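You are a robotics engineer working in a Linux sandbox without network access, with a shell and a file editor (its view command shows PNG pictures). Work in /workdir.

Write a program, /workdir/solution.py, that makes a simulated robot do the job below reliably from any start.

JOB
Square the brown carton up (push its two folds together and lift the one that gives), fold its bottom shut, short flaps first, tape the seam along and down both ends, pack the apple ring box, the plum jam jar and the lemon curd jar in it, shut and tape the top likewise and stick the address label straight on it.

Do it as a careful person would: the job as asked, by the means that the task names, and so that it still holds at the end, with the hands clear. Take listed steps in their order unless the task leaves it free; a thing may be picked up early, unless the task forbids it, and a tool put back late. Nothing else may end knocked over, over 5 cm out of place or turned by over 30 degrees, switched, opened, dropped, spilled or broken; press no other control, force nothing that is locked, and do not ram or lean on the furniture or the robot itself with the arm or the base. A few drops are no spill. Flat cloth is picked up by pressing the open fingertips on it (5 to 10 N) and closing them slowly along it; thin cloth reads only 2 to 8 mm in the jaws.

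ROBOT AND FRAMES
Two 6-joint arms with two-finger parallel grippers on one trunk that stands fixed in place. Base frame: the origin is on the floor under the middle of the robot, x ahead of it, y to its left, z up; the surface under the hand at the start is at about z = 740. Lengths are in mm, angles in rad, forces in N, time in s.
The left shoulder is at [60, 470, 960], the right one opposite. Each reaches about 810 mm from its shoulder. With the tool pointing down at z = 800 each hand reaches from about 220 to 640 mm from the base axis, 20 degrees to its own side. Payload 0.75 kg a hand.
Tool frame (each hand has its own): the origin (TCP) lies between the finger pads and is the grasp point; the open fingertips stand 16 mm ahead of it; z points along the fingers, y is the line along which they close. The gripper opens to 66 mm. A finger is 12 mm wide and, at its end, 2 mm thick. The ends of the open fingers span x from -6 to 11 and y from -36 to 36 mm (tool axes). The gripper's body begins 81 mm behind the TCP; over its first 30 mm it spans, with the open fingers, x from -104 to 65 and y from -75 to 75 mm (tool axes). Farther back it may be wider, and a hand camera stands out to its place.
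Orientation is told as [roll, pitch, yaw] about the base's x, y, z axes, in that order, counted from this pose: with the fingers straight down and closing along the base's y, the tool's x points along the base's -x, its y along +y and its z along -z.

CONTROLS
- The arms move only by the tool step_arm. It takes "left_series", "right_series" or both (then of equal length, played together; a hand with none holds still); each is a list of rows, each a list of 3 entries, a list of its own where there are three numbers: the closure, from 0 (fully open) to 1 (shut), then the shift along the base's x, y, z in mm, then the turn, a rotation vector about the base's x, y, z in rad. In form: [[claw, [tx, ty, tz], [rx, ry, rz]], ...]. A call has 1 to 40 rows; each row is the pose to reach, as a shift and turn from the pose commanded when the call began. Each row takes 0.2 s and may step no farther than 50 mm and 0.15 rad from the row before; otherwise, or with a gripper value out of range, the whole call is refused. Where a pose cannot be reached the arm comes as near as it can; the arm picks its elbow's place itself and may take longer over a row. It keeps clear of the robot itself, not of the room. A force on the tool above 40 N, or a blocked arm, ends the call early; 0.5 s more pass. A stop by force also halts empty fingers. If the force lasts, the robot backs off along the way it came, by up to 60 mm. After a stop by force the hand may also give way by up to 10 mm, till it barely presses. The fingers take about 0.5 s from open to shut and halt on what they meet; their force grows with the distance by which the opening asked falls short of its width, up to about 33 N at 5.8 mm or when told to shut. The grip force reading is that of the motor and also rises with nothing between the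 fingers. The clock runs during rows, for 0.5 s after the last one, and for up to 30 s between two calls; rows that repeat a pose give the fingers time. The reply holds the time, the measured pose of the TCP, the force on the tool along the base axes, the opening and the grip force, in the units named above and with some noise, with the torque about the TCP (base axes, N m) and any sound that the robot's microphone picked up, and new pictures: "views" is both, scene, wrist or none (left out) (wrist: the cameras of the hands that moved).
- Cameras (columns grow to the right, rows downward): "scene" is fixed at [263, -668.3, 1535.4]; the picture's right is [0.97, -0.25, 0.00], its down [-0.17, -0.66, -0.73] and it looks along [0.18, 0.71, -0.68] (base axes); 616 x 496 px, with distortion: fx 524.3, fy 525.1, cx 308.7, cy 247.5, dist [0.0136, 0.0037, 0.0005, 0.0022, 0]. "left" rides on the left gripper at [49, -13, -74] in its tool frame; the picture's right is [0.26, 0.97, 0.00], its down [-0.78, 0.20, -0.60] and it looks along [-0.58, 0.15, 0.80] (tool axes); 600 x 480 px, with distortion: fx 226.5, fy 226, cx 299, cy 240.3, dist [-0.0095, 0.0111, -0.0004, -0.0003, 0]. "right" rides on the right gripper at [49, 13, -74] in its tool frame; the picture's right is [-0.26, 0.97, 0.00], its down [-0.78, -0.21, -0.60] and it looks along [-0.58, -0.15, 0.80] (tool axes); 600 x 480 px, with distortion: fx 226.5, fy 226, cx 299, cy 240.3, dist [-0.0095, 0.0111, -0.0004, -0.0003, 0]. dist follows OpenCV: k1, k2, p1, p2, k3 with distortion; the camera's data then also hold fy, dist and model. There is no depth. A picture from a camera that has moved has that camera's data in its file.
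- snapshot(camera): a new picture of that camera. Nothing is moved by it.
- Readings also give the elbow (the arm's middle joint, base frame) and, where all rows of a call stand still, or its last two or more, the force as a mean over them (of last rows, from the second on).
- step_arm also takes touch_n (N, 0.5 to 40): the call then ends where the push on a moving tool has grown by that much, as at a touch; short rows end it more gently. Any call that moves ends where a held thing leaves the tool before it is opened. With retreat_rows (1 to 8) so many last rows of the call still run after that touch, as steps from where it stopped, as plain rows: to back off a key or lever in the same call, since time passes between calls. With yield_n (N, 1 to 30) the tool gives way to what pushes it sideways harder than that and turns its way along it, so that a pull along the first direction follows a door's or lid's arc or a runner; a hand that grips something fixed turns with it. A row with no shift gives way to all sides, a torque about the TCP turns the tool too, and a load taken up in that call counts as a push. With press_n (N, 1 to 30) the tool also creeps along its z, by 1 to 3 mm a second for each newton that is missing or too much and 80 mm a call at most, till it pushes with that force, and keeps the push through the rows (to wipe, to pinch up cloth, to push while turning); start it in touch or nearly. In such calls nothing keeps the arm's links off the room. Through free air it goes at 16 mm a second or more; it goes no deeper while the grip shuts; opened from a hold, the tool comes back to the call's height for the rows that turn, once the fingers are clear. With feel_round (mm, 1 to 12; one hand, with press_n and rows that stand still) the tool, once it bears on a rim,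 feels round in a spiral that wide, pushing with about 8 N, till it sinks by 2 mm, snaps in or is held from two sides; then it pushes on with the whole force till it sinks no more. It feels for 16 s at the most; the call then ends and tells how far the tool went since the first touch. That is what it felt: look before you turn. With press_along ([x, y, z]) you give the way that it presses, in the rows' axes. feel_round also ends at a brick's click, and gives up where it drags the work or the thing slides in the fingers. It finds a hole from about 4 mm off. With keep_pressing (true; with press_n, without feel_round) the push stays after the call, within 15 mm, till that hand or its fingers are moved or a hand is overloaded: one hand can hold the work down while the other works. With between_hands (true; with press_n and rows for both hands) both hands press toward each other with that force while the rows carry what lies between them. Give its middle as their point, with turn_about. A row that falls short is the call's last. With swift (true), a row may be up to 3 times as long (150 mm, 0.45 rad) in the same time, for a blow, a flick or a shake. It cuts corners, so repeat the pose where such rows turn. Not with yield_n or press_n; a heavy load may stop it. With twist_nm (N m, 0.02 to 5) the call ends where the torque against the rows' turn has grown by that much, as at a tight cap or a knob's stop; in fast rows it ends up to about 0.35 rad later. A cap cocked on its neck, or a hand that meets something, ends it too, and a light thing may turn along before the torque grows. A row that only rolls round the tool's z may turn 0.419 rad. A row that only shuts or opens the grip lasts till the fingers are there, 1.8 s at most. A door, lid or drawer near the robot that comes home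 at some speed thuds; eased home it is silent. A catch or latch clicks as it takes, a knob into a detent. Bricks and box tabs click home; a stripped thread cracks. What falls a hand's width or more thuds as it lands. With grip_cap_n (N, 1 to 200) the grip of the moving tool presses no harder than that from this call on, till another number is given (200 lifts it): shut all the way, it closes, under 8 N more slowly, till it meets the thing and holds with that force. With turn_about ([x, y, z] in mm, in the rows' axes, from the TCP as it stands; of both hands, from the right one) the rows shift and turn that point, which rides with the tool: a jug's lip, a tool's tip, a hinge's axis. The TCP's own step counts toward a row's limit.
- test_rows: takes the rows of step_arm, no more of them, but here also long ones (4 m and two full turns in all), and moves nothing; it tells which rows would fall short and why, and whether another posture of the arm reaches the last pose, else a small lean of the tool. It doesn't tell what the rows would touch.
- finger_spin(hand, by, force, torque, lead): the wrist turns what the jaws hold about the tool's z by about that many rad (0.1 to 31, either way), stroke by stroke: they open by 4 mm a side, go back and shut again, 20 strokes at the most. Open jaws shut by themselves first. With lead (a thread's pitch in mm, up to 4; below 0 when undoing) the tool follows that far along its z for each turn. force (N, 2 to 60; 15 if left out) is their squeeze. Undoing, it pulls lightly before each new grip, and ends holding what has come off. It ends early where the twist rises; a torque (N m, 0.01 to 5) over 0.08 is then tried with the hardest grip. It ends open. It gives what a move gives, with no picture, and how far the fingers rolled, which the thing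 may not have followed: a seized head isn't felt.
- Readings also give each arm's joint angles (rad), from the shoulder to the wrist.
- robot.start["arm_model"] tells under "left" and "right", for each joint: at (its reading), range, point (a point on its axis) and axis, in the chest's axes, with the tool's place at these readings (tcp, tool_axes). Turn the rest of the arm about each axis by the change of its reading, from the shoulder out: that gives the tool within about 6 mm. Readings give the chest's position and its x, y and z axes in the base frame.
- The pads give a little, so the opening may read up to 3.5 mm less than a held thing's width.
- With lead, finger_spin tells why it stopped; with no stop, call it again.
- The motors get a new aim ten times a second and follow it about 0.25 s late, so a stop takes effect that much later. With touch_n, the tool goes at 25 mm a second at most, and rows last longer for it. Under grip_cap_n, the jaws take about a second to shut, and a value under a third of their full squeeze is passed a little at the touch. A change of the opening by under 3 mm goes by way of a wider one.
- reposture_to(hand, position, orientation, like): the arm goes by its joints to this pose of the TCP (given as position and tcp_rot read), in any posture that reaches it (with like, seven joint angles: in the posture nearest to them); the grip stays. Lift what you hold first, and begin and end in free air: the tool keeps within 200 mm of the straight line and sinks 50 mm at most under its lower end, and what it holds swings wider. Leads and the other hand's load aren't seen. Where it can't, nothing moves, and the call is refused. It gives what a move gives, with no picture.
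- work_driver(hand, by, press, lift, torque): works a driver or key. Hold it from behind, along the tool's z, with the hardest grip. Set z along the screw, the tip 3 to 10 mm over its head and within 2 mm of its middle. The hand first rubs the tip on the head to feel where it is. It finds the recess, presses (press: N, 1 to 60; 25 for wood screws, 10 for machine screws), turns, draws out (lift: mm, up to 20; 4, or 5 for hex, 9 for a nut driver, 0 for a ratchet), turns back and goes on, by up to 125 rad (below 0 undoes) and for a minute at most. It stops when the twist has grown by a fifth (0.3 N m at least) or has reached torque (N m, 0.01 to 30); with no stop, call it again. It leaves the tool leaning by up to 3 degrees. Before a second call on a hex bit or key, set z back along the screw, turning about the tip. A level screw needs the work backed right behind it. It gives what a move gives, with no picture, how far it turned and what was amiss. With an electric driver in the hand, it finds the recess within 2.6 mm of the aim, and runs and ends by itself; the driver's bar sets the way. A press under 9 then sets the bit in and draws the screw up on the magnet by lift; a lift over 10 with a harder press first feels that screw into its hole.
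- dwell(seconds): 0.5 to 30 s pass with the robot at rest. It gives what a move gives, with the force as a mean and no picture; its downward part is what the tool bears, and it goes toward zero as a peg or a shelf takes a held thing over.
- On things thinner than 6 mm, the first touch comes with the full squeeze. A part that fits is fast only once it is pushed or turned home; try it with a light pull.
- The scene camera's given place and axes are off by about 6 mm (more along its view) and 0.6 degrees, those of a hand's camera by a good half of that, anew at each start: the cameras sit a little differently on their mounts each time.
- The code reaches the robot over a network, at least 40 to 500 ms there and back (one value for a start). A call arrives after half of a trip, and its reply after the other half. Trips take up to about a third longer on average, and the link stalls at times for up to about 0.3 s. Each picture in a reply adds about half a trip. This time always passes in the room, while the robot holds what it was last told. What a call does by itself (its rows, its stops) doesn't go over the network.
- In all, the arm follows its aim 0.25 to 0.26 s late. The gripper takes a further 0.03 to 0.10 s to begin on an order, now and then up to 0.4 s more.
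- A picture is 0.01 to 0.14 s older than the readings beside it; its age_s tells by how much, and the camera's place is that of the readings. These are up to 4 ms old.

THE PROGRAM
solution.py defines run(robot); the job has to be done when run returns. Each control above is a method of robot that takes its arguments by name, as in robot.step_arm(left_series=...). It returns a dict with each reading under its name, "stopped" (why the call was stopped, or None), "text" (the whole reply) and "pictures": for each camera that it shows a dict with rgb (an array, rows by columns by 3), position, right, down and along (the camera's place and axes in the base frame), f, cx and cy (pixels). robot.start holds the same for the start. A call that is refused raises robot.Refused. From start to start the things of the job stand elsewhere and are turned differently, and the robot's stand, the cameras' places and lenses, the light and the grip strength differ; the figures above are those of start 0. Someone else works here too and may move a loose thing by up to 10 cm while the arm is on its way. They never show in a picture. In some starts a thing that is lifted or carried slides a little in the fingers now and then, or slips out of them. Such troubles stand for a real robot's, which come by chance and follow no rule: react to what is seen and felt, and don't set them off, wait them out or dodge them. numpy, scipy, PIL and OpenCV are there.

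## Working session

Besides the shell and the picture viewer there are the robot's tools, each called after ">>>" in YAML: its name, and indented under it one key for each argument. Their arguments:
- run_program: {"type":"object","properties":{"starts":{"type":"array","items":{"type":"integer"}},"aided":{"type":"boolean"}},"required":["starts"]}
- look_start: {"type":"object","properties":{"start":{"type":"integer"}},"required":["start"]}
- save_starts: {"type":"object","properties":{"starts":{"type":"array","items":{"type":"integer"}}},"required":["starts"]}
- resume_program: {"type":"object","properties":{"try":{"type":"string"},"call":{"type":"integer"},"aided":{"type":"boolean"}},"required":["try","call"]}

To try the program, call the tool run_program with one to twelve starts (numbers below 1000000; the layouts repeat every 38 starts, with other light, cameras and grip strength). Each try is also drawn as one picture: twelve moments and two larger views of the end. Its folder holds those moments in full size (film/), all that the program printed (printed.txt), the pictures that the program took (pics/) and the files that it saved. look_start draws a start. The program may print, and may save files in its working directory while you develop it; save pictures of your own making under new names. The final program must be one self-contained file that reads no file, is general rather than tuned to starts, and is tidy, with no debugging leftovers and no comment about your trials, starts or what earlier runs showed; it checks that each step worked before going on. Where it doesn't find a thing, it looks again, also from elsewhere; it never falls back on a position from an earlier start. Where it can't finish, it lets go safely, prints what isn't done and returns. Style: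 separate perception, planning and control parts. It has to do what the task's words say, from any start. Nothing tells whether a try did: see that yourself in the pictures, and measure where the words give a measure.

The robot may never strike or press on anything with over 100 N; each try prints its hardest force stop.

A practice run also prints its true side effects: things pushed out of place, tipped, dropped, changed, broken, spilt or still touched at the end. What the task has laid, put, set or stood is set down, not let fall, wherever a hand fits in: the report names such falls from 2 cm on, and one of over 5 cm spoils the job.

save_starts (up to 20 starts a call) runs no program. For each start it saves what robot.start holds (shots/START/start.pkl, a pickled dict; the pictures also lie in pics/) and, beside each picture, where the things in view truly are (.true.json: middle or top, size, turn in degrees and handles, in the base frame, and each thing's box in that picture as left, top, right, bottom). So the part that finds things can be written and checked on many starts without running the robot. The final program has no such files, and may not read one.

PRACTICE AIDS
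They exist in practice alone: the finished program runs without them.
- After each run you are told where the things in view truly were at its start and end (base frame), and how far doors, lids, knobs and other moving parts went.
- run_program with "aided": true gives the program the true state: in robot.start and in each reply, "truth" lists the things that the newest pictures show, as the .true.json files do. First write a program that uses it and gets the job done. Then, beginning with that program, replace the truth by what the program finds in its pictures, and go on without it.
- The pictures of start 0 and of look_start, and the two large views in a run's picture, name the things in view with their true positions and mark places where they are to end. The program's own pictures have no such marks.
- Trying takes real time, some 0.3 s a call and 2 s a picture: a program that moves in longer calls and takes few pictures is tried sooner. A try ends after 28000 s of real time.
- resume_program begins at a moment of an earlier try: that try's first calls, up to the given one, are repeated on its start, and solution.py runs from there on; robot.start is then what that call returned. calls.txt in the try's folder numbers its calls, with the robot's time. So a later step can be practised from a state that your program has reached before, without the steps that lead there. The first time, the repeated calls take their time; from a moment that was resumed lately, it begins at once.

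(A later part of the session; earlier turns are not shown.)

View /workdir/runs/068_start40/film.png

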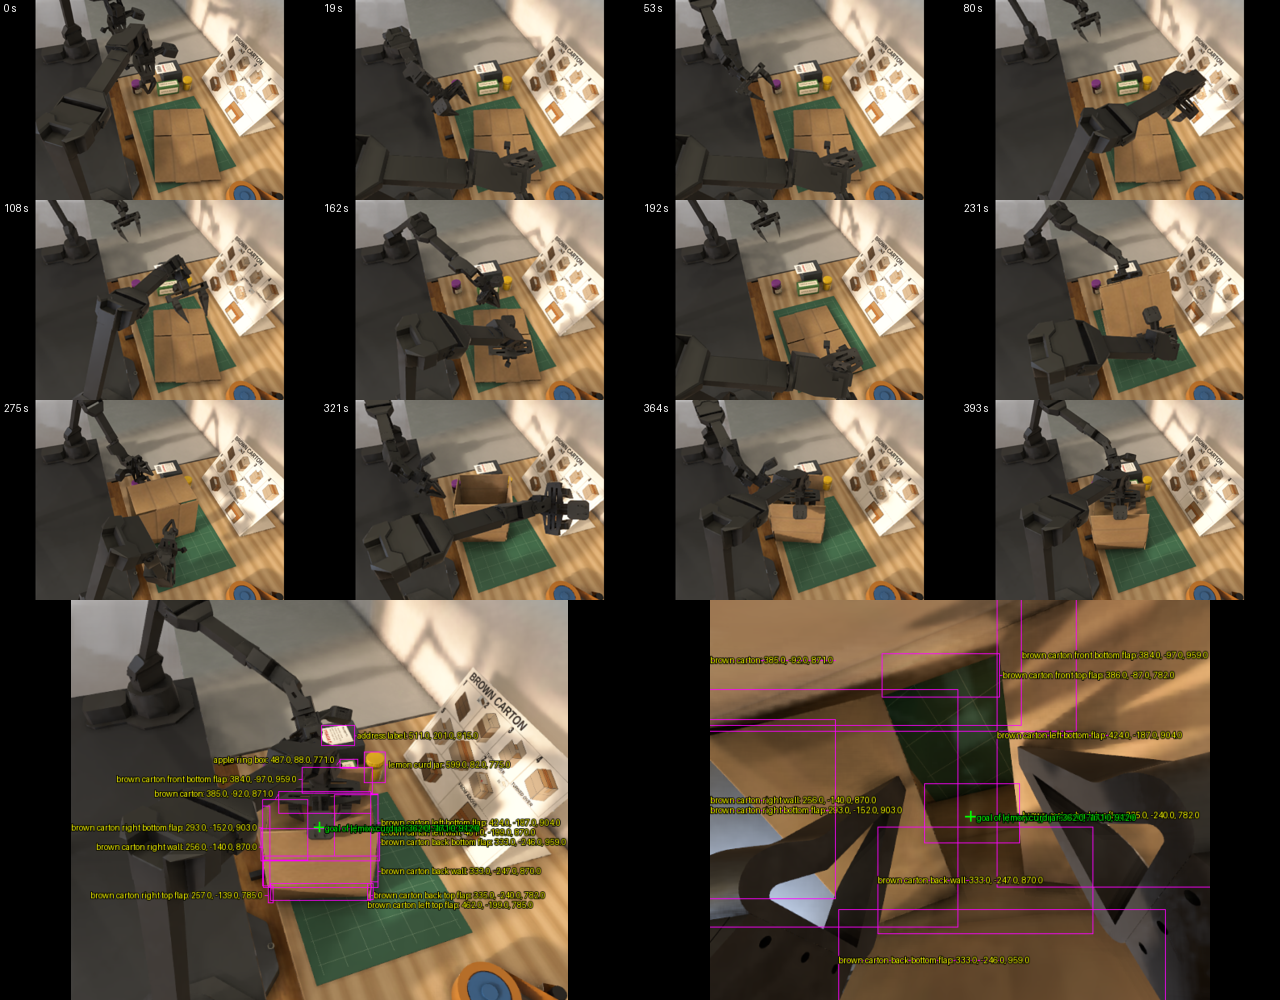

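```bash
cd /workdir && ls runs/068_start40/pics | tail -20; cat dev/hook.py | head -150
```

```text
162_right.json
162_right.png
176_scene.json
176_scene.png
177_left.json
177_left.png
178_right.json
178_right.png
183_scene.json
183_scene.png
184_left.json
184_left.png
185_right.json
185_right.png
188_scene.json
188_scene.png
189_left.json
189_left.png
190_right.json
190_right.png


# ---------------------------------------------------------------- dev harness
import pickle,time,os,glob,copyreg
np.set_printoptions(precision=1,suppress=True,linewidth=200)
_LOG=[None]
def log(*a):
    if _LOG[0] is None: _LOG[0]=open('log.txt','w')
    print(*a,file=_LOG[0],flush=True)
class Spy:
    def __init__(s,r):
        s.rips=0; s.r=r; s.start=r.start; s.Refused=r.Refused; s.n=0; s.T={}; s.seen=set(); s.o=r.start; s.see(r.start)
    def see(s,o):
        if o.get('truth'): s.seen=set()
        for t in o.get('truth') or []: k=t['name'].replace('brown carton ',''); s.T[k]=t; s.seen.add(k)
        x=[l for l in o.get('text','').split('\n') if l and not l.startswith(('left_','right_','left joints','right joints','time','chest','pictures','truth','taken','stopped: None'))]
        if x==['heard: rip']: s.rips=getattr(s,'rips',0)+1; x=[]
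        if x and s.n: log('   txt #%d'%s.n,' | '.join(x)[:200])
        s.o={**s.o,**o}
    def __getattr__(s,k):
        if k.startswith('__'): raise AttributeError(k)
        f=getattr(s.r,k)
        def call(**a):
            try: o=f(**a)
            except s.Refused as e: log('   REFUSED',k,str(e)[:100]); raise
            s.n+=1; s.see(o); return o
        return call
def _pack(v):
    d=dict(v.__dict__); d['rgb']=cv2.imencode('.jpg',v.rgb[...,::-1],[1,98,cv2.IMWRITE_JPEG_SAMPLING_FACTOR,cv2.IMWRITE_JPEG_SAMPLING_FACTOR_444])[1]
    return {k:(tuple(x) if isinstance(x,Pose) else x) for k,x in d.items() if k!='cache'}
def unpack(d):
    v=View.__new__(View); v.__dict__.update(d); v.rgb=cv2.imdecode(d['rgb'],1)[...,::-1].copy(); v.given=Pose(*d['given']); v.cache={}
    if 'tool' in d: v.tool=Pose(*d['tool'])
    return v
import io,traceback,sys
SPIED=['seam_is_taped']; TRACE=(); STOP=99; SKIP=(); VERBOSE=True; PATCH=[]
class _P(pickle.Pickler):
    def persistent_id(s,o):
        if isinstance(o,Spy): return 'robot'
        if isinstance(o,type) and globals().get(o.__name__) is o: return 'c'+o.__name__
def _dumps(o): f=io.BytesIO(); _P(f).dump(o); return f.getvalue()
def _loads(b,r):
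    class U(pickle.Unpickler):
        def persistent_load(s,k): return r if k=='robot' else globals()[k[1:]]
    return U(io.BytesIO(b)).load()
def _i(v): return '['+' '.join('%.0f'%x for x in v)+']'
def _flaps(T): return ' '.join('%s=%.0f'%(k[0]+k.split()[1][0],t['now']) for k,t in sorted(T.items(),key=lambda kt:kt[0].split()[::-1]) if 'now' in t and (abs(t['now'])>1.5 and 'flap' in k or k=='left wall'))
def _true_carton(r):
    T=r.T
    if 'brown carton' not in T or 'back wall' not in T: return None
    a,b=vec(*T['brown carton']['centre']),vec(*T['back wall']['centre']); m=(a+b)/2
    ax=vec(*T.get('front top flap',T['back wall'])['axis']); ax=ax if abs(ax[2])<.7 else vec(*T['left wall']['axis'])
    return vec(*m,wrapped(azimuth(ax),180),T['brown carton']['tilt'])
def _true_place(r,name):
    T=r.T
    if name==FLAT_CARTON:
        c=T.get('brown carton'); return c and vec(*(vec(*c['centre'])+heading(c['yaw'])*80)[:2],c['yaw'],c['centre'][2],c['tilt'])
    t=T.get('blue tape gun' if name==GUN else name); return t and vec(*t['centre'][:2],t['yaw']+90*(name==LABEL),t['centre'][2],t['tilt'])
def _gun_err(v,ih,T):
    t=T.get('blue tape gun'); g=compose(v.tool,ih)
    if not t: return ''
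    c=(vec(*t['centre'])-g.p)@g.R; h=(vec(*t['handles'][0])-g.p)@g.R
    return 'centre %s roller w %.1f'%(_i(c),c[2]+(c[2]-h[2])*139/94)
def _conv(c): return Carton(*c[:5],*[{'open':OPEN,'shut':SHUT,None:(None,None,None,None)}.get(x,x) for x in c[5:]])
def _old(job):
    job.body.__dict__.setdefault('sounds',[])
    if job.scene and job.scene.carton: job.scene.carton=_conv(job.scene.carton)
def run(robot):
    r=Spy(robot); job=Job(r); first=0; states={}; kept=[]; t0=time.time()
    def key(o): return (o['time'],*o['left_position'],*o['right_position'])
    if robot.start['time']>0:
        best=(25,)
        for f in sorted(glob.glob('/workdir/runs/*/state.pkl'))[::-1][:60]:
            for k,x in pickle.load(open(f,'rb')).items():
                e=np.abs(vec(*k[1:])-key(robot.start)[1:]).max()+abs(k[0]-robot.start['time'])/(1+.01*k[0])
                if e<best[0]: best=(e,f,x)
        first,r.n,T,job=_loads(best[2],r); r.T={**T,**r.T}; job.body.take(robot.start); _old(job); log('restored',best[:2],first)
    depth=[0]
    def hands(): return ' '.join('%s%s m%s F%s g%.0f'%(a.hand[0],_i(a.tip),_i(a.miss()),_i(a.force),a.gap) for a in job.body.arms.values())
    def wrap(name):
        f=getattr(Job,name)
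        def g(s,*a,**k):
            log('%s> %s #%d t=%.0f'%(' '*depth[0],name,r.n,r.o['time']),*[x if isinstance(x,(str,int,float)) else x.hand if isinstance(x,Arm) else _i(x) if isinstance(x,np.ndarray) else '' for x in a]); depth[0]+=1
            try: out=f(s,*a,**k)
            finally: depth[0]-=1
            tc=_true_carton(r); log('%s< %s'%(' '*depth[0],name),out if out is not None else '',tc is not None and _i(tc),_flaps(r.T)); return out
        setattr(Job,name,g)
    for n,f in list(vars(Job).items()):
        if callable(f) and n not in('__init__','steps','travel','space','spaces','pictures','rest','tour','clamp','trim_together','set_flaps','hold_gun','label_way','look_again','look_at_carton','look_at_gun','search','carry','leave_walls','reach_for_walls','roller_at','roll_to') and not n.startswith('_'): wrap(n)
    def keep(tag,views,*more):
        kept.append((tag,r.n,[_pack(v) for v in views],{k:dict(t,seen=k in r.seen) for k,t in r.T.items()},*more))
        with open('views.pkl','ab') as f: pickle.dump(kept.pop(),f)
    G=globals(); _find,_fc,_fh,_go,_cal=find,find_carton,find_gun_in_hand,Body.go,calibrate
    def find_(views,name,*a,**k):
        x=_find(views,name,*a,**k); t=_true_place(r,name)
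        log('     find #%d'%r.n,name,x is not None and _i(x),'err',x is not None and t is not None and np.r_[x[:2]-t[:2],wrapped(x[2]-t[2],180)*(len(KINDS[name].yaws)>1)],'true',t is not None and _i(t))
        if len(views)<5 or name==GUN: keep('find',views,name,a,k)
        return x
    def fc(views,c,span):
        x,f=_fc(views,c,span); t=_true_carton(r)
        log('     carton #%d'%r.n,span,_i(x[:4]),'moved',_i(np.subtract(x[:3],c[:3])),'err',t is not None and np.subtract(x[:3],t[[0,1,3]]),'share %.2f n %d'%f[1:],c[4:],_flaps(r.T))
        keep('carton',views,tuple(c),span); return x,f
    def fh(view,exp):
        x=_fh(view,exp); log('     in hand #%d'%r.n,x and (x.p-exp.p,np.degrees(spin_of(x.R@exp.R.T))),x and _gun_err(view,x,r.T)); keep('hand',[view],tuple(exp)); return x
    def go(s,poses,*a,**k):
        try: _go(s,poses,*a,**k)
        finally:
            fr=[f for f in traceback.extract_stack()[:-1] if f.name not in('go','shift','grip','g','clamp')][-1]
            if VERBOSE and 'roll_along' not in [f.name for f in traceback.extract_stack()]: log('       #%d %s:%d'%(r.n,fr.name[:10],fr.lineno),hands())
            elif VERBOSE:
                c=job.scene.carton; g=compose(job.right.pose,job.in_hand); p=g.p+g.R@ROLLER-c.rim; F=job.right.force
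                log('       ~%d'%r.n,_i([p@c.e,p@c.n,p[2]-2]),'F',_i([F@c.e,F@c.n,F[2]]),'ax %.0f %.0f'%(np.degrees(g.R[:,2]@c.e),np.degrees(g.R[2,2])),'rips',r.rips)
            if any(t in f.name for t in TRACE for f in traceback.extract_stack()):
                r.snapshot(camera='scene'); x=''
                if job.in_hand is not None:
                    v=s.snapshot(RIGHT); ih=_fh(v,job.in_hand); c=job.scene.carton; T=r.T['blue tape gun']; rel=lambda p:_i([(p-c.rim)@c.e,(p-c.rim)@c.n,p[2]-c.rim[2]-2])
                    s_=turn(c.n,11.2)@unit(vec(*T['centre'])-T['handles'][0]); tr=vec(*T['centre'])+139*s_-50.5*np.cross(-c.n,s_)
                    g=ih and compose(job.right.pose,ih); x='roller true %s seen %s slant %.0f/%.0f'%(rel(tr),g and rel(g.p+g.R@ROLLER),-np.degrees(np.arcsin(s_@c.e)),-np.degrees(np.arcsin(g.R[:,0]@c.e)) if g else 99)
                tc=_true_carton(r); log('            T',tc is not None and _i(tc),_flaps(r.T),x)
    def cal(views,m):
        o=_cal(views,m); log('     cal',o[1],o[2]); return o
    def spy(name):
        f=G[name]
        def g(views,*a):
            x=f(views,*a); log('     %s #%d'%(name,r.n),x); keep(name,views,*[tuple(v) if isinstance(v,tuple) else v for v in a]); return x
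        G[name]=g
    for name in SPIED: spy(name)
    G.update(find=find_,find_carton=fc,find_gun_in_hand=fh,calibrate=cal); Body.go=go
    for p in PATCH: p(job,r)
    steps=job.steps()
    for i,(what,step) in list(enumerate(steps))[first:]:
        reply=job.body.reply; job.body.reply=None; states[key(r.o)]=_dumps((i,r.n,r.T,job)); job.body.reply=reply; pickle.dump(states,open('state.pkl','wb'))
        if i>STOP: return print('stop at',i,'#%d'%r.n)
        log('== %d %s #%d t=%.0f real=%.0f'%(i,what,r.n,r.o['time'],time.time()-t0))
        if i in SKIP: continue
        try: step()
        except (Trouble,robot.Refused) as e:
            w='/'.join('%s:%d'%(f.name,f.lineno) for f in traceback.extract_tb(e.__traceback__) if f.name not in('g','run'))
            log('FAIL',e,w); print('FAIL',i,'#%d'%r.n,str(e)[:100],w); job.pictures(job.left,job.right); return
        except Exception: log(traceback.format_exc()); print(traceback.format_exc()[-600:]); return
    log('== done #%d t=%.0f real=%.0f'%(r.n,r.o['time'],time.time()-t0)); print('done')
```

```bash
cd /workdir && for s in 66 69 57 46 52 62 45; do echo "-- $s"; W=190 tmp/L 068_start$s '== 4' | awk '/> fold_left_flap/{on=1} on{print} /< fold_left_flap/{exit}' | sed -e 's/fold_left_:[0-9]* //' -e 's/ g6[0-9]//g' -e 's/share.*O)//' | sed -n '2p;4,11p'; done
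```

```text
-- 66
 carton #183 24 [378 -128 -20 -1] moved [-4 -1 -2] err [4.7 1.1 0.1]  lb=104 rb=103
 #185 l[390 -24 955] m[5 2 4] F[-2 6 3] r[371 -150 899] m[6 0 13] F[1 -2 5]
 #186 l[389 -36 954] m[0 0 2] F[-4 8 2] r[371 -150 899] m[7 0 13] F[-1 -2 5]
 #187 l[385 -50 951] m[-1 -1 -2] F[-4 9 4] r[371 -150 899] m[7 0 13] F[-0 -1 4]
 carton #190 24 [378 -138 -20 -3] moved [-0 -10 -0] err [ 6.7  3.8 -0.8]  fb=21 lb=104 rb=104 bt=7
 #191 l[379 -73 938] m[1 -1 -0] F[-6 11 4] r[371 -151 899] m[7 1 13] F[2 -1 6]
 #192 l[383 -80 932] m[-6 -2 -7] F[-4 11 7] r[371 -152 898] m[6 2 14] F[2 -0 6]
 #193 l[382 -86 906] m[-7 -0 -5] F[2 0 11] r[365 -171 1011] m[5 -2 1] F[0 0 -4]
 #194 l[382 -84 896] m[-7 -3 2] F[0 3 14] r[365 -170 1012] m[5 -3 -1] F[-0 0 -3]
-- 69
 carton #150 24 [374 -124 -21 0] moved [-1 2 -4] err [ 8.6 -0.4 -0.4]  lb=104 rb=103 bt=2
 #152 l[386 -21 956] m[6 4 3] F[-3 7 1] r[362 -149 899] m[9 1 13] F[-1 -1 4]
 #153 l[387 -32 955] m[-0 -0 2] F[-4 7 3] r[362 -149 898] m[9 1 13] F[-1 -2 5]
 #154 l[383 -46 952] m[-2 -1 -3] F[-3 8 4] r[362 -149 898] m[9 1 13] F[1 -3 5]
 carton #157 24 [374 -134 -21 -1] moved [0 -10 0] err [ 9.7 -0.3 -0.7]  fb=21 lb=104 rb=104 bt=8
 #158 l[376 -70 939] m[-0 -0 -2] F[-3 9 5] r[362 -149 898] m[9 1 14] F[-1 -2 3]
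 #159 l[379 -77 932] m[-6 -0 -7] F[-4 9 8] r[363 -150 898] m[8 2 14] F[0 -1 4]
 #160 l[378 -81 905] m[-6 -1 -4] F[2 -0 12] r[357 -166 1012] m[7 -6 -0] F[0 0 -2]
 #161 l[378 -79 899] m[-7 -4 -2] F[1 -0 9] r[358 -167 1013] m[6 -5 -1] F[-0 1 -3]
-- 57
 carton #149 24 [376 -123 -19 -1] moved [-4 0 -2] err [-1.  -2.7 -0.2]  lb=105 rb=104 bt=2
 #151 l[385 -19 956] m[6 3 4] F[-3 6 2] r[368 -146 898] m[7 -0 14] F[1 -1 4]
 #152 l[386 -31 954] m[1 -0 2] F[-2 9 2] r[368 -146 898] m[7 -0 14] F[-1 -4 4]
 #153 l[382 -47 950] m[-1 0 -1] F[-5 9 3] r[368 -146 898] m[7 -0 14] F[-2 -3 4]
 carton #156 24 [373 -133 -20 -2] moved [-2 -10 -0] err [-1.8 -1.1 -0.2]  fb=23 lb=105 rb=105 bt=8
 carton #156 45 [373 -133 -20 -2] moved [-2 -10 -0] err [-1.8 -1.1 -0.2]  fb=23 lb=105 rb=105 bt=8
 #157 l[376 -68 938] m[-1 -1 0] F[-6 11 3] r[369 -146 898] m[7 0 14] F[0 -3 5]
 #158 l[378 -75 933] m[-6 -2 -7] F[-3 8 7] r[369 -147 898] m[6 1 14] F[-0 -2 2]
 #159 l[377 -81 907] m[-7 -0 -6] F[3 -0 13] r[364 -166 1013] m[4 -3 -1] F[1 0 -2]
-- 46
 carton #166 24 [379 -125 -21 -2] moved [-4 -0 -2] err [ 1.9 -2.8 -0.2]  lb=103 rb=103 ft=2
 #168 l[391 -24 956] m[7 6 4] F[-2 6 2] r[369 -147 899] m[10 0 13] F[-1 -4 3]
 #169 l[391 -33 955] m[1 0 2] F[-2 8 3] r[369 -147 899] m[10 0 13] F[-1 -4 4]
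 #170 l[389 -48 951] m[-2 -0 -2] F[-4 9 5] r[369 -148 898] m[10 1 13] F[-1 -3 4]
 carton #173 24 [379 -133 -21 -3] moved [-0 -8 -0] err [ 2.3 -3.2  0. ]  fb=24 lb=104 rb=105 bt=5
 #174 l[385 -67 939] m[-3 -2 -2] F[-4 8 3] r[371 -149 898] m[8 2 14] F[0 -4 6]
 #175 l[387 -74 934] m[-8 -3 -8] F[-1 8 9] r[371 -149 898] m[8 2 14] F[1 -2 4]
 #176 l[384 -79 905] m[-6 -2 -3] F[2 -1 13] r[365 -166 1011] m[6 -5 1] F[-1 0 -2]
 #177 l[384 -76 896] m[-7 -5 1] F[-1 4 10] r[365 -166 1012] m[6 -5 0] F[0 0 -3]
-- 52
 carton #156 24 [365 -120 -19 -2] moved [-21 7 -1] err [-0.3 -5.1  0.5]  lb=108 rb=88
 #157 l[390 -3 961] m[-0 -1 -1] F[1 0 2] r[375 -152 898] m[6 3 13] F[1 0 5]
 #158 l[380 -18 956] m[5 3 3] F[-3 6 1] r[375 -153 898] m[6 4 14] F[-2 -5 3]
 #159 l[380 -30 954] m[0 -0 2] F[-3 9 1] r[376 -155 898] m[5 5 14] F[-2 -5 4]
 #160 l[376 -45 952] m[-1 -0 -3] F[-1 7 4] r[376 -155 898] m[5 6 14] F[-2 -6 4]
 carton #163 24 [365 -131 -20 -1] moved [-3 -9 -0] err [ 2.9 -3.2 -0.9]  fb=22 lb=110 rb=86 bt=5
 carton #163 45 [365 -133 -19 -2] moved [-4 -10 0] err [ 2.  -4.7 -0.1]  fb=22 lb=110 rb=86 bt=5
 #164 l[370 -60 943] m[-0 2 -6] F[-1 6 6] r[376 -155 898] m[5 6 14] F[2 -2 5]
 #165 l[370 -66 931] m[-3 -0 -6] F[0 4 10] r[377 -155 898] m[5 6 14] F[-0 -3 4]
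-- 62
 carton #151 24 [366 -114 -19 0] moved [-10 4 -2] err [-8.2  1.1  0.3]  lb=109 rb=100
 #153 l[375 -11 956] m[7 4 3] F[-1 6 2] r[366 -144 898] m[7 3 14] F[0 -2 4]
 #154 l[377 -22 955] m[-0 -0 1] F[-4 8 2] r[368 -146 897] m[5 6 15] F[1 -4 3]
 #155 l[372 -36 950] m[-1 -2 -1] F[-2 9 4] r[368 -147 897] m[5 6 15] F[2 -2 3]
 carton #158 24 [367 -121 -19 -1] moved [1 -7 -0] err [-8.3  0.   0.2]  fb=26 lb=111 rb=99 bt=3
 carton #158 45 [368 -120 -20 -1] moved [1 -5 -1] err [-7.8  1.4 -0.6]  fb=26 lb=111 rb=99 bt=3
 #159 l[370 -55 940] m[-0 -1 -2] F[-4 9 4] r[369 -149 896] m[4 8 15] F[-0 -5 3]
 #160 l[374 -60 932] m[-7 -3 -6] F[-2 7 8] r[369 -150 896] m[3 10 16] F[1 -3 4]
 #161 l[370 -66 904] m[-5 -1 -3] F[2 1 12] r[362 -165 1010] m[3 -0 1] F[0 1 -2]
-- 45
 carton #167 24 [379 -124 -21 -0] moved [-4 -4 -2] err [ 4.6 -1.9 -0.7]  lb=104 rb=104
 #169 l[391 -21 956] m[7 3 3] F[-4 7 2] r[371 -144 898] m[7 1 14] F[-1 -4 4]
 #170 l[390 -33 955] m[2 0 2] F[-4 8 2] r[370 -144 898] m[7 1 14] F[-2 -4 2]
 #171 l[385 -48 950] m[1 0 -1] F[-4 8 4] r[370 -144 898] m[7 1 14] F[-3 -3 3]
 carton #174 24 [375 -128 -20 -0] moved [-4 -4 1] err [ 3.   1.7 -0.7]  fb=26 lb=104 rb=104 bt=4 ft=-2
 carton #174 45 [378 -130 -20 -2] moved [-1 -5 1] err [ 5.6  0.4 -1. ]  fb=26 lb=104 rb=104 bt=4 ft=-2
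 #175 l[380 -65 940] m[-0 -0 -2] F[-6 10 5] r[371 -143 898] m[7 0 14] F[-1 -4 4]
 #176 l[383 -73 932] m[-6 -1 -7] F[-4 10 8] r[371 -144 898] m[7 1 14] F[-0 -1 2]
 #177 l[383 -76 906] m[-8 -2 -5] F[2 0 13] r[365 -162 1013] m[4 -5 -1] F[-0 1 -2]
```

```bash
cd /workdir && W=170 tmp/L 068_start46 '> fold_right_flap' | sed -e 's/ g6[0-9]//g' | head -70
```

```text
 > fold_right_flap #177 t=427
 carton #181 24 [379 -145 -23 -2] moved [-1 -11 -2] err [ 4.2 -2.2 -0.4] share 0.52 n 164 (1, (None, None, 93, 0), O) fb=90 lb=90 rb=90 bt=4 ft=-4
 #182 fold_right:2122 l[384 -77 896] m[-7 -5 1] F[2 3 11] r[335 -244 981] m[1 -2 3] F[-2 -2 -0] g40
 #183 fold_right:2122 l[384 -77 896] m[-7 -5 1] F[0 1 11] r[343 -227 983] m[1 -1 0] F[-4 -3 -1] g40
 #184 fold_right:2122 l[385 -76 896] m[-7 -6 1] F[-0 5 13] r[352 -214 976] m[-1 3 1] F[-4 -5 0] g40
 #185 fold_right:2122 l[385 -75 896] m[-8 -6 1] F[-0 6 12] r[359 -197 971] m[-2 0 -3] F[-5 -6 3] g40
 #186 fold_right:2122 l[385 -75 896] m[-8 -6 1] F[0 4 12] r[364 -185 961] m[-3 -2 -6] F[1 -1 8] g39
 #187 fold_right:2124 l[385 -76 896] m[-7 -6 1] F[1 1 11] r[364 -180 941] m[-0 0 -1] F[2 2 11] g40
 #188 fold_right:2124 l[385 -75 896] m[-8 -6 1] F[-0 4 12] r[366 -177 926] m[-1 -0 -1] F[-0 -3 16] g40
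 < fold_right_flap  [376 -141 871 -22 90] bb=90 fb=90 lb=90 rb=90 bt=2 ft=-3
 > hand_over #188 t=449
 carton #191 24 [379 -142 -22 -2] moved [0 3 1] err [ 3.2 -0.6 -0.4] share 0.51 n 136 (1, S, O) bb=90 fb=90 lb=90 rb=90 bt=2 ft=-3
 #192 hand_over:2136 l[385 -58 971] m[2 -0 1] F[0 -1 -2] r[366 -177 926] m[-1 -1 -1] F[0 -1 15] g40
 #193 hand_over:2138 l[366 -89 1011] m[-1 -1 1] F[2 -7 -0] r[366 -176 926] m[-1 -1 -1] F[1 -0 14] g40
 #194 hand_over:2140 l[359 -102 981] m[-0 -3 2] F[-2 4 1] r[366 -176 926] m[-1 -1 -1] F[1 -1 15] g40
 #195 hand_over:2140 l[354 -119 955] m[-1 -1 -1] F[-2 4 2] r[366 -176 926] m[-1 -1 -1] F[1 -0 15] g40
 #196 hand_over:2140 l[350 -133 935] m[-2 2 -3] F[-1 4 4] r[366 -176 926] m[-1 -1 -1] F[1 0 15] g40
 #197 hand_over:2142 l[350 -133 927] m[-1 2 -5] F[0 -1 22] r[366 -176 926] m[-1 -1 -1] F[0 0 13] g40
 #198 hand_over:2143 l[348 -134 927] m[0 3 -5] F[0 -0 23] r[347 -217 1001] m[3 2 4] F[2 1 -1] g40
 < hand_over  [374 -142 871 -22 90] bb=90 fb=90 lb=90 rb=90 bt=3 ft=-3
< fold_shut  [374 -142 871 -22 90] bb=90 fb=90 lb=90 rb=90 bt=3 ft=-3
== 5 tape the bottom #198 t=469 real=677
> tape #198 t=469
 > take_gun #198 t=469
 find #201 tape gun [459 -520 18] err [ 6.3 -1.1  0.5] true [453 -519 17 769 0]
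 #202 take_gun:2170 l[348 -134 927] m[0 3 -5] F[1 -0 21] r[436 -543 782] m[0 -1 -0] F[-1 2 2] g46
 #203 take_gun:2171 l[348 -134 927] m[0 3 -5] F[0 -0 22] r[436 -545 752] m[-0 1 -0] F[-2 1 3] g46
 #204 take_gun:2173 l[348 -134 927] m[0 3 -5] F[-0 0 21] r[437 -546 753] m[-1 1 -0] F[-2 1 3] g22
 #205 take_gun:2175 l[348 -134 927] m[0 3 -5] F[-0 1 21] r[436 -546 777] m[0 2 1] F[2 -2 -8] g22
 in hand #206 (array([-7. , -0.9,  1.1]), array([-0.4, -5.1, -1.4])) centre [-3 4 -17] roller w -6.9
 #207 take_gun:2177 l[348 -134 927] m[0 3 -5] F[-0 0 21] r[435 -546 819] m[1 0 4] F[2 -0 -9] g22
 < take_gun  [374 -142 871 -22 90] bb=90 fb=90 lb=90 rb=90 bt=3 ft=-3
 > run_tape #207 t=496 True
 in hand #210 (array([ 9.5,  0.5, -9.1]), array([ 0.5, 20.9, -0.1])) centre [-12 -3 -29] roller w -69.8
 carton #213 24 [378 -143 -22 -2] moved [-1 -2 0] err [ 2.6 -1.6  0. ] share 0.76 n 162 (1, S, O) bb=90 fb=90 lb=90 rb=90 bt=3 ft=-3
 #214 run_tape:2247 l[348 -134 927] m[0 3 -5] F[-0 -0 22] r[541 -190 1037] m[4 1 4] F[3 1 -3] g22
 #215 roll_to:2220 l[348 -134 927] m[0 3 -5] F[-1 -0 21] r[536 -187 1037] m[0 1 3] F[7 2 -5] g22
 #216 roll_to:2220 l[348 -134 927] m[0 3 -5] F[-1 -0 22] r[512 -173 1045] m[-2 -3 -1] F[12 1 -5] g23
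 > roll_along #216 t=522   90 6
 ~217 [100 3 -34] F [7 3 -7] ax 1 0 rips 0
 ~218 [100 2 -27] F [7 4 -7] ax 1 -0 rips 0
 < roll_along 0 [374 -142 871 -22 90] bb=90 fb=90 lb=90 rb=90 bt=3 ft=-3
 > roll_along #218 t=525   90 6
 ~219 [99 0 -18] F [6 3 -7] ax 1 0 rips 0
 ~220 [96 -0 -6] F [5 0 -6] ax 2 -0 rips 0
 ~221 [89 3 3] F [5 1 -5] ax 1 -0 rips 0
 < roll_along 0 [374 -141 871 -22 90] bb=90 fb=90 lb=90 rb=90 bt=3 ft=-3
 #222 roll_to:2220 l[348 -134 927] m[1 3 -5] F[1 -0 22] r[521 -185 1100] m[6 1 0] F[-3 -0 -5] g22
 #223 roll_to:2220 l[348 -134 927] m[1 3 -5] F[-0 0 23] r[524 -186 1111] m[-1 5 5] F[1 0 -6] g22
 in hand #224 (array([ 3.3,  0.8, -6.1]), array([-1.1, 15.6,  1.5])) centre [-14 -2 -31] roller w -89.5
 #225 roll_to:2220 l[347 -134 927] m[1 3 -5] F[-1 1 22] r[498 -174 1118] m[0 1 1] F[8 2 -4] g22
 #226 roll_to:2220 l[348 -134 927] m[1 3 -5] F[0 -0 22] r[501 -175 1093] m[1 4 10] F[-2 -1 -2] g22
 > roll_along #226 t=542   0 10
 ~227 [78 3 -4] F [5 4 -3] ax 1 2 rips 0
 ~228 [73 0 -4] F [5 4 -3] ax 1 2 rips 0
 ~229 [68 -1 -4] F [5 4 -3] ax 1 2 rips 0
 ~230 [60 1 -4] F [4 4 -4] ax 1 1 rips 0
 ~231 [52 -1 -4] F [5 4 -3] ax 1 2 rips 0
 < roll_along 0 [374 -141 871 -22 90] bb=90 fb=90 lb=90 rb=90 bt=3 ft=-3
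FAIL the tape does not stick tape:2151/run_tape:2260/require:1595
```

```bash
cd /workdir && cat tmp/grid.py | head -20; ls runs/068_start46/pics | grep png | tail -14; sed -n '203,212p' runs/068_start46/calls.txt | cut -c1-200; cat runs/068_start46/printed.txt | tail -5; sed -n '/^def find_gun_in_hand/,/^def /p' src/2_things.py
```

```text
#!/usr/bin/env python3
# usage: grid.py out cols scale files...   (wrist pictures are turned upright)
import sys,cv2,numpy as np,os
out,cols,sc=sys.argv[1],int(sys.argv[2]),float(sys.argv[3])
ims=[]
for f in sys.argv[4:]:
    im=cv2.imread(f)
    if im is None: print('missing',f); continue
    b=os.path.basename(f)
    if ('_left' in b or '_right' in b): im=im[::-1,::-1].copy()
    im=cv2.resize(im,None,fx=sc,fy=sc,interpolation=cv2.INTER_CUBIC if sc>1 else cv2.INTER_AREA)
    cv2.putText(im,b[:-4],(4,16),0,0.55,(0,255,255),1,cv2.LINE_AA)
    ims.append(im)
H=max(i.shape[0] for i in ims);W=max(i.shape[1] for i in ims)
ims=[cv2.copyMakeBorder(i,0,H-i.shape[0],0,W-i.shape[1],0) for i in ims]
while len(ims)%cols: ims.append(np.zeros_like(ims[0]))
cv2.imwrite(out,np.vstack([np.hstack(ims[k:k+cols]) for k in range(0,len(ims),cols)]))
218_scene.png
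219_left.png
220_right.png
230_scene.png
231_right.png
236_right.png
241_right.png
242_scene.png
243_left.png
244_right.png
255_right.png
264_scene.png
265_left.png
266_right.png
203 482.9 s step_arm
204 484.9 s step_arm
205 486.9 s step_arm
206 487.2 s snapshot
207 496.0 s step_arm
208 505.9 s step_arm
209 507.1 s step_arm
210 507.5 s snapshot
211 512.8 s snapshot
212 513.3 s snapshot
FAIL 5 #231 the tape does not stick tape:2151/run_tape:2260/require:1595
def find_gun_in_hand(view, expected):
    """Pose of the gun in the frame of the tool that took the picture, or None."""
    def pose(x):
        R = spin(np.radians(x[3:]))
        return Pose(R @ expected.p + x[:3], R @ expected.R)

    def model(x):
        gun = compose(view.tool, pose(x))
        return placed(gun_outline((view.p - gun.p) @ gun.R), *gun), ()

    view.blockers, best = (), Fit(None, 0.55, 0)
    for droop in 0, -5, 5, -11, 11, -18, 18:
        found = fit([view], model, vec(0, 0, 0, 0, droop, 0), vec(6, 1.5, 6, 3, 8, 3), (12, 8, 4, 2, 1.5))
        best = max(best, found, key=lambda option: option.share)
        if best.share > 0.8:
            break
    return pose(best.x) if best.count else None
```

```bash
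cd /workdir && p=runs/068_start46/pics; python3 tmp/grid.py tmp/g.png 3 0.75 $p/236_right.png $p/241_right.png $p/255_right.png $p/230_scene.png $p/242_scene.png $p/264_scene.png
```

```text
(no output)
```

View /workdir/tmp/g.png

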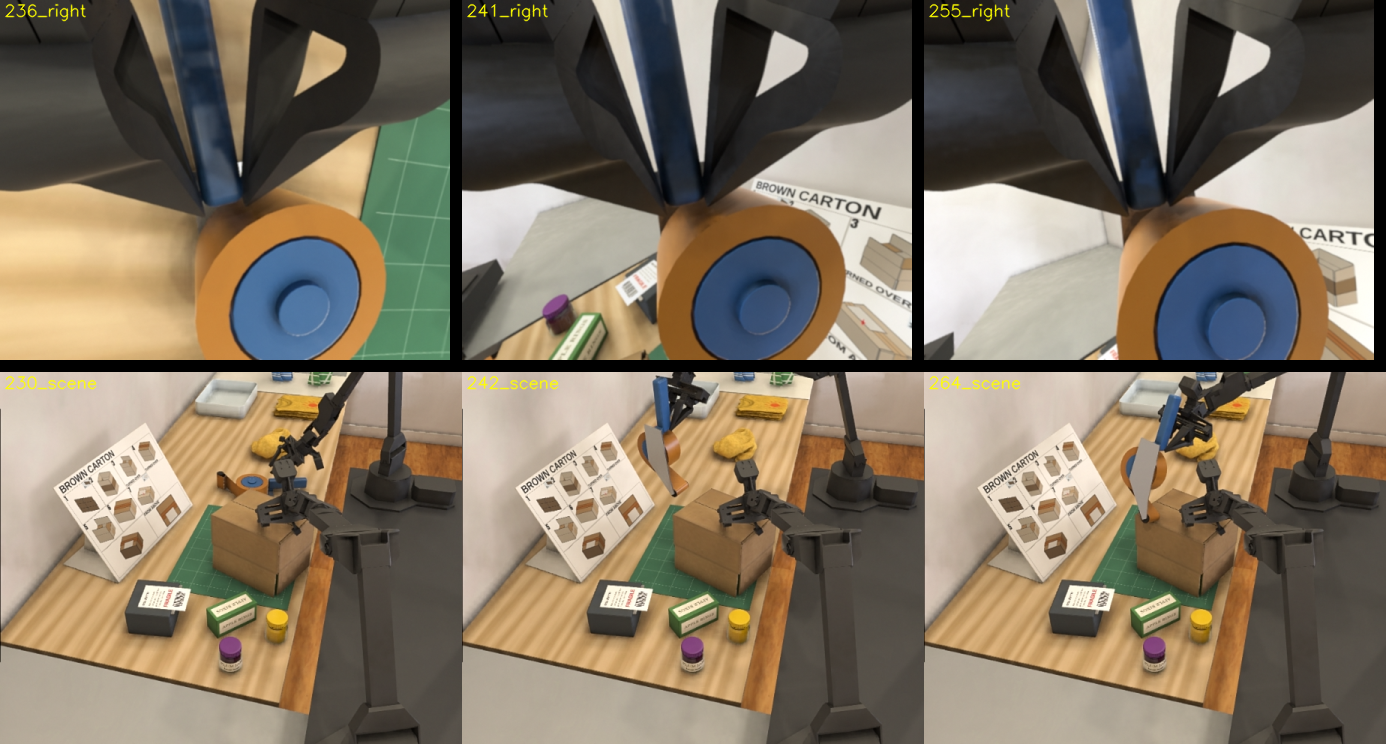

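```bash
cd /workdir && cat tmp/cv.py tmp/fv.py | head -60; sed -n '/^def gun_outline/,/^def find_gun/p' src/2_things.py | head -60; sed -n '/^def fit/,/^def /p' src/1_view.py
```

```text
import sys,pickle,time; sys.path.insert(0,'/workdir/tmp')
from sold import *
import sold
def load(f):
    with open(f,'rb') as h:
        while True:
            try: yield pickle.load(h)
            except EOFError: return
class R: pass
def truth(T):
    r=R(); r.T=T; return sold._true_carton(r)
def true_flaps(T,rolls,c):
    end='bottom' if rolls==1 else 'top'; out=[None]*4
    for k,t in T.items():
        if end+' flap' in k:
            d=vec(*t['centre'])-c.middle; a,b=d@c.e,d@c.n
            i=(0 if a<0 else 1) if k.split()[0] in('left','right') else (2 if b>0 else 3)
            out[i]=t['now']
    return out
from cv import *
def show(views,name,x,t=None,half=110,sc=2):
    out=[]
    for v in views:
        im=v.rgb[...,::-1].copy(); c=v.project(level(x,KINDS[name].top)[None])[0]
        k=np.eye(2,3)*sc; k[:,2]=half*sc-c*sc; im=cv2.warpAffine(im,k,(2*half*sc,2*half*sc),flags=cv2.INTER_CUBIC)
        L=placed(KINDS[name].lines,level(x,0),turn(Z,x[2]))[::2,:3]; seen=v.sees(L)
        for u,s in zip(v.project(L),seen):
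            p=u*sc+k[:,2]
            if np.abs(p).max()<9999: cv2.circle(im,(int(p[0]),int(p[1])),1,(0,0,255) if s else (255,255,0),-1)
        out.append(im)
    while len(out)<3: out.append(out[0]*0)
    return np.hstack(out[:3])
def rec(run,n,call,name):
    for r in load(f'/workdir/data/{run}/{n}/views.pkl'):
        if r[0]=='find' and r[1]==call and r[4]==name: return [unpack(v) for v in r[2]],r
def tp(r,name):
    o=R(); o.T=r[3]; return sold._true_place(o,name)[:3]
def gun_outline(eye):
    """The edges of the gun's tape roll and handle that show from a point behind them; gun frame."""
    def arc(z, angles):
        return np.array([[*(middle + Z * z + radius * heading(a)), *heading(a + 90)] for a in angles])

    middle, radius = vec(34.5, 10, 0), 53.3
    toward, half = azimuth(eye - middle), np.degrees(np.arccos(radius / norm(FLAT * (eye - middle))))
    flanks = [middle + radius * heading(toward + half * side) for side in (1, -1)]
    return np.vstack([arc(24.6, range(0, 360, 4)),
                      arc(-23.3, toward + np.r_[np.linspace(4, 40, 9) - half, half - np.linspace(4, 25, 6)]),
                      *[dotted(flank + Z * 18, flank - Z * 18, 2) for flank in flanks],
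                      *[dotted((-35, y, 12.4), (-115, y, 12.4), 3) for y in (-5.6, -27.1)],
                      dotted((-23.7, -22, 13.6), (-23.7, -10, 13.6), 2)])


def find_gun_in_hand(view, expected):
```

```bash
cd /workdir && cat tmp/sold.py | head; grep -n "^def \|^class " src/1_view.py src/2_things.py src/0_geometry.py src/3_route.py; sed -n '/^class View/,/^def calib/p' src/1_view.py
```

```text
"""Erect a carton, tape its bottom, pack it, tape its top and label it.

Parts: geometry, perception (what is where), planning (poses and routes),
control (talking to the robot) and the job's steps.  Lengths are in mm,
forces in N and angles in degrees, except joint angles, which are in rad.
"""
import itertools
import re
from collections import namedtuple

src/1_view.py:7:def sample(image, uv):
src/1_view.py:11:class View:
src/1_view.py:95:def dotted(a, b, spacing=8):
src/1_view.py:103:def placed(lines, p, R):
src/1_view.py:107:def peaks(scores, offsets):
src/1_view.py:128:def green_outline(view):
src/1_view.py:148:def rough_mat(views):
src/1_view.py:169:def mat_marks(view, middle, reach):
src/1_view.py:185:def finger_marks(view):
src/1_view.py:199:def softened(miss):
src/1_view.py:204:def calibrate(views, middle):
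src/2_things.py:11:def outline(*corners, spacing=6):
src/2_things.py:15:def rectangle(x0, x1, y0, y1, z, spacing=6):
src/2_things.py:19:def circle(x, y, z, radius, spacing=4):
src/2_things.py:24:def tints(view):
src/2_things.py:43:def jar(colour):
src/2_things.py:77:def from_above(views, z, middle, half, grain):
src/2_things.py:92:def best_match(layers, patches, yaws, points):
src/2_things.py:111:def shades(rgb):
src/2_things.py:118:def slide(views, lines, panels, x, span, yaw_span):
src/2_things.py:148:def edge_marks(view, lines, panels, reach):
src/2_things.py:160:def fit(views, model, start, doubt, reaches=(4, 2.5, 1.5)):
src/2_things.py:177:def find(views, name, middle, half, mat):
src/2_things.py:201:class Carton(namedtuple("Carton", "x y yaw skew rolls bottom top")):
src/2_things.py:280:def find_carton(views, carton, span):
src/2_things.py:297:def flap_evidence(views, carton, which, angles):
src/2_things.py:309:def seam_is_taped(views, carton):
src/2_things.py:326:def gun_outline(eye):
src/2_things.py:341:def find_gun_in_hand(view, expected):
src/0_geometry.py:18:class Trouble(Exception):
src/0_geometry.py:22:class Unreachable(Trouble):
src/0_geometry.py:26:class Stopped(Trouble):
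src/0_geometry.py:46:def vec(*numbers):
src/0_geometry.py:50:def unit(v):
src/0_geometry.py:54:def unit_rows(v):
src/0_geometry.py:58:def norm(v):
src/0_geometry.py:62:def sin(degrees):
src/0_geometry.py:66:def cos(degrees):
src/0_geometry.py:70:def spin(vector):
src/0_geometry.py:75:def spin_of(R):
src/0_geometry.py:80:def turn(axis, degrees):
src/0_geometry.py:84:def heading(degrees):
src/0_geometry.py:88:def azimuth(v):
src/0_geometry.py:92:def wrapped(degrees, period=360):
src/0_geometry.py:96:def level(p, z):
src/0_geometry.py:101:def lean(toward, tilt):
src/0_geometry.py:107:def tip(p, R):
src/0_geometry.py:112:def moved(pose, shift):
src/0_geometry.py:116:def between(a, b, share):
src/0_geometry.py:120:def box(centre, size, yaw=0):
src/0_geometry.py:124:def slab(x0, x1, y0, y1, top):
src/0_geometry.py:128:def about(axis, angle):
src/0_geometry.py:139:class Chain:
src/0_geometry.py:200:def gripper_balls(hand, gap):
src/0_geometry.py:212:def distances(points, thing):
src/3_route.py:12:class Space:
src/3_route.py:69:def length(postures):
src/3_route.py:73:def trace(chain, poses, flipped, step=25):
class View:
    """A picture, the camera that took it and the balls that cover the arms."""

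    def __init__(self, name, picture, blockers, arm=None):
        self.name, self.rgb, self.blockers = name, np.asarray(picture["rgb"]), blockers
        self.K = np.array([[picture["f"], 0, picture["cx"]],
                           [0, picture.get("fy", picture["f"]), picture["cy"]], [0, 0, 1]])
        self.distortion = np.array(picture.get("dist", np.zeros(5)), float)
        u, _, vt = np.linalg.svd(np.column_stack([picture[k] for k in ("right", "down", "along")]))
        self.p, self.R = self.given = Pose(np.array(picture["position"], float), u @ vt)
        if arm:
            p, R = arm.read_pose
            self.q, self.given = arm.q, Pose((self.p - p) @ R, R.T @ self.R)

    def corrected(self, errors):
        """Place the camera, given the errors of its mount and, before them, of its arm."""
        p, R = self.given.p + errors[-6:-3], spin(errors[-3:]) @ self.given.R
        if self.name in HANDS:
            self.tool = Chain(self.name, errors[:6], errors[6:9]).pose(self.q)
            p, R = self.tool.p + self.tool.R @ p, self.tool.R @ R
        self.p, self.R = p, R
        return self

    def project(self, points):
        local = (points - self.p) @ self.R
        depth = np.maximum(local[..., 2], 1e-3)
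        x, y = local[..., 0] / depth, local[..., 1] / depth
        r2 = np.minimum(x * x + y * y, 4)
        k1, k2, p1, p2, k3 = self.distortion
        gain = 1 + r2 * (k1 + r2 * (k2 + r2 * k3))
        u = x * gain + 2 * p1 * x * y + p2 * (r2 + 2 * x * x)
        v = y * gain + 2 * p2 * x * y + p1 * (r2 + 2 * y * y)
        return np.stack([self.K[0, 0] * u + self.K[0, 2], self.K[1, 1] * v + self.K[1, 2]], axis=-1)

    def rays(self, uv):
        """Directions of pixels in the camera's own axes."""
        xy = cv2.undistortPoints(np.array(uv, float).reshape(-1, 1, 2), self.K, self.distortion)[:, 0]
        return np.column_stack([xy, np.ones(len(xy))])

    def on_plane(self, rays, z):
        d = rays @ self.R.T
        return self.p + d * ((z - self.p[2]) / np.minimum(d[:, 2], -1e-3))[:, None]

    def inside(self, uv, border=2):
        return ((uv > border) & (uv < np.array(self.rgb.shape[1::-1]) - 1 - border)).all(axis=-1)

    def greenness(self):
        rgb = self.rgb.astype(np.float32)
        return (rgb[..., 1] - rgb[..., 0]) / (rgb.sum(axis=2) + 10)

    def sees(self, points, panels=()):
        """Which points are in the picture and hidden neither by an arm nor by a panel."""
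        sight = points - self.p
        far = np.linalg.norm(sight, axis=-1)
        sight = sight / far[..., None]
        seen = self.inside(self.project(points)) & (far * (sight @ self.R[:, 2]) > 20)
        for *middle, radius in self.blockers:
            to_ball = middle - self.p
            if norm(to_ball) > radius:
                along = sight @ to_ball
                seen &= (along < 0) | (along > far) | (to_ball @ to_ball - along ** 2 > radius ** 2)
        for corner, side, other in panels:
            normal = np.cross(side, other)
            along = (corner - self.p) @ normal / (sight @ normal + 1e-9)
            at = (self.p - corner + sight * along[..., None]) @ np.linalg.pinv([side, other])
            seen &= (along < 0) | (along > far - 7) | (np.abs(at - 0.5) > 0.49).any(axis=-1)
        return seen

    def profiles(self, points, tangents, offsets):
        """Pixels of points on edges, the edges' normals and the colours along these."""
        uv = self.project(points)
        along = self.project(points + tangents) - uv
        along /= np.linalg.norm(along, axis=1, keepdims=True) + 1e-9
        across = along[:, ::-1] * (1, -1)
        outward = self.project(points + np.cross(tangents, Z)) - uv
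        across[(outward * across).sum(axis=1) < 0] *= -1
        grid = uv[:, None] + offsets[:, None] * across[:, None]
        image = self.rgb.astype(np.float32)
        colours = sum(cv2.remap(image, np.float32(grid + k * along[:, None]), None, cv2.INTER_LINEAR)
                      for k in (-1.5, 0, 1.5)) / 3
        seen = self.inside(grid).all(axis=1) & ((points - self.p) @ self.R[:, 2] > 25)
        return uv, across, colours, seen


def dotted(a, b, spacing=8):
    """Points along a line, each with the line's direction."""
    a, b = np.asarray(a, float), np.asarray(b, float)
    count = max(2, int(norm(b - a) / spacing + 0.01))
    points = a + (np.arange(count)[:, None] + 0.5) / count * (b - a)
    return np.hstack([points, np.tile(unit(b - a), (count, 1))])


def placed(lines, p, R):
    return np.hstack([p + lines[:, :3] @ R.T, lines[:, 3:] @ R.T])


def peaks(scores, offsets):
    """Place and height of each row's highest score; no height where that is at an end."""
    best = scores.argmax(axis=1)
    i, row = np.clip(best, 1, scores.shape[1] - 2), np.arange(len(scores))
    before, at, after = scores[row, i - 1], scores[row, i], scores[row, i + 1]
    shift = np.clip(0.5 * (before - after) / np.minimum(before - 2 * at + after, -1e-6), -0.6, 0.6)
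    return offsets[i] + shift * (offsets[1] - offsets[0]), np.where(best == i, at, 0)


MAT_HALF = vec(170, 210)
MAT_CORNERS = [vec(170 * a, 210 * b, MAT - 1) for a, b in ((-1, -1), (1, -1), (1, 1), (-1, 1))]
MAT_BORDER = np.vstack([dotted(MAT_CORNERS[i - 1], MAT_CORNERS[i]) for i in range(4)])
MAT_LINES = np.vstack([MAT_BORDER]
                      + [dotted((-153, y, MAT), (153, y, MAT)) for y in range(-175, 176, 50)]
                      + [dotted((x, -193, MAT), (x, 193, MAT)) for x in range(-150, 151, 50)])
FINGER_LINES = np.vstack([dotted((a[0], a[1] * side, 16), (b[0], b[1] * side, 16), 1.2) for side in (1, -1)
                          for a, b in (((1, 33), (7.5, 33)), ((8.5, 35.5), (6.8, 42)))])
ARM_DOUBT = np.r_[np.radians([1, 0.6, 0.6, 2.5, 2.5, 2.5]), [3] * 3, [2.5] * 3, np.radians([0.35] * 3)]
SCENE_DOUBT = np.r_[[6] * 3, np.radians([0.6] * 3)]


def green_outline(view):
    """Rays to where green ends on a lighter ground, and the base axis that each edge faces."""
    green = cv2.GaussianBlur(view.greenness(), (0, 0), 1.5)
    mask = cv2.morphologyEx(np.uint8(green > 0.05), cv2.MORPH_OPEN, np.ones((4, 4)))
    uv = np.argwhere(mask > cv2.erode(mask, np.ones((3, 3))))[::3, ::-1].astype(float)
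    uv = np.vstack([uv, [[0.0, 0.0]]])
    out = -np.stack([sample(g, uv) for g in np.gradient(green)[::-1]], axis=1)
    out *= 3 / (np.linalg.norm(out, axis=1, keepdims=True) + 1e-9)
    light = view.rgb.mean(axis=2)
    rays = view.rays(uv)
    points = view.on_plane(rays, MAT)
    along = (view.on_plane(view.rays(uv + out[:, ::-1] * (1, -1)), MAT) - points)[:, :2]
    facing = along[:, ::-1] * (1, -1) / (np.linalg.norm(along, axis=1, keepdims=True) + 1e-9)
    facing *= np.sign(((view.on_plane(view.rays(uv + out), MAT) - points)[:, :2] * facing)
                      .sum(axis=1, keepdims=True))
    good = (view.inside(uv, 5) & (sample(green, uv - out) > 0.06) & (sample(green, uv + out) < -0.02)
            & (sample(light, uv + out) > sample(light, uv - out)) & (np.abs(facing).max(axis=1) > 0.95))
    return rays[good], np.round(facing[good])


def rough_mat(views):
    """Middle of the green mat, which lies square to the table."""
    green, votes, faces = [], [], []
    for view in views:
        uv = np.argwhere(view.greenness()[::4, ::4] > 0.1)[:, ::-1] * 4
        rays, facing = green_outline(view)
        if len(uv) and len(rays):
            green.append(view.on_plane(view.rays(uv), MAT)[:, :2])
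            votes.append(view.on_plane(rays, MAT)[:, :2] - facing * MAT_HALF)
            faces.append(facing)
    if sum(map(len, votes)) < 40:
        return None
    green, votes, faces = np.vstack(green), np.vstack(votes), np.vstack(faces)
    trials, middle = np.arange(-600, 800, 4.0)[:, None], np.zeros(3)
    for axis in (0, 1):
        covered = (np.abs(green[:, axis] - trials) < MAT_HALF[axis] + 10).mean(axis=1)
        agreed = np.exp(-((votes[faces[:, axis] != 0, axis] - trials) / 12) ** 2).sum(axis=1)
        middle[axis] = trials[np.argmax(covered + 0.3 * agreed / (agreed.max() + 1)), 0]
    return middle


def mat_marks(view, middle, reach):
    """Where the mat's border and grid show: model points, their pixels and their normals."""
    offsets = np.arange(-reach - 3, reach + 3.1, 0.5)
    uv, across, colours, seen = view.profiles(MAT_LINES[:, :3] + middle, MAT_LINES[:, 3:], offsets)
    green = (colours[..., 1] - colours[..., 0]) / (colours.sum(axis=2) + 10)
    light = np.log(colours.mean(axis=2) + 5)
    red = colours[..., 0] / (colours[..., 0].mean(axis=1, keepdims=True) + 5)
    border = (red[:, 8:-4] - red[:, 4:-8]) / 0.25 * ((green[:, :-12] > 0.07) & (green[:, 12:] < 0))
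    line = ((light[:, 6:-6] - np.maximum(light[:, 2:-10], light[:, 10:-2])) / 0.05
            * ((green[:, :-12] > 0.07) & (green[:, 12:] > 0.07)))
    is_border = np.arange(len(uv))[:, None] < len(MAT_BORDER)
    shift, height = peaks(np.where(is_border, border, line), offsets[6:-6])
    good = seen & (height > 1)
    return MAT_LINES[good, :3], (uv + shift[:, None] * across)[good], across[good]


def finger_marks(view):
    """Where the ends of the open fingers show: tool points, their pixels and their normals."""
    if view.name not in HANDS:
        return np.zeros((0, 3)), np.zeros((0, 2)), np.zeros((0, 2))
    lines = placed(FINGER_LINES, *view.tool)
    offsets = np.arange(-11, 11.1, 0.5)
    uv, across, colours, seen = view.profiles(lines[:, :3], lines[:, 3:], offsets)
    light = colours.mean(axis=2)
    step = np.abs(light[:, 4:] - light[:, :-4]) * (light.min(axis=1, keepdims=True) < 70)
    shift, height = peaks(step, offsets[2:-2])
    good = seen & (height > 25)
    return FINGER_LINES[good, :3], (uv + shift[:, None] * across)[good], across[good]


def softened(miss):
    """Misses, in units of their noise, with less weight for the wide ones."""
    return 0.3 * miss / np.sqrt(np.sqrt(1 + miss ** 2) * (1 + np.abs(miss) / 4))


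def calibrate(views, middle):
```

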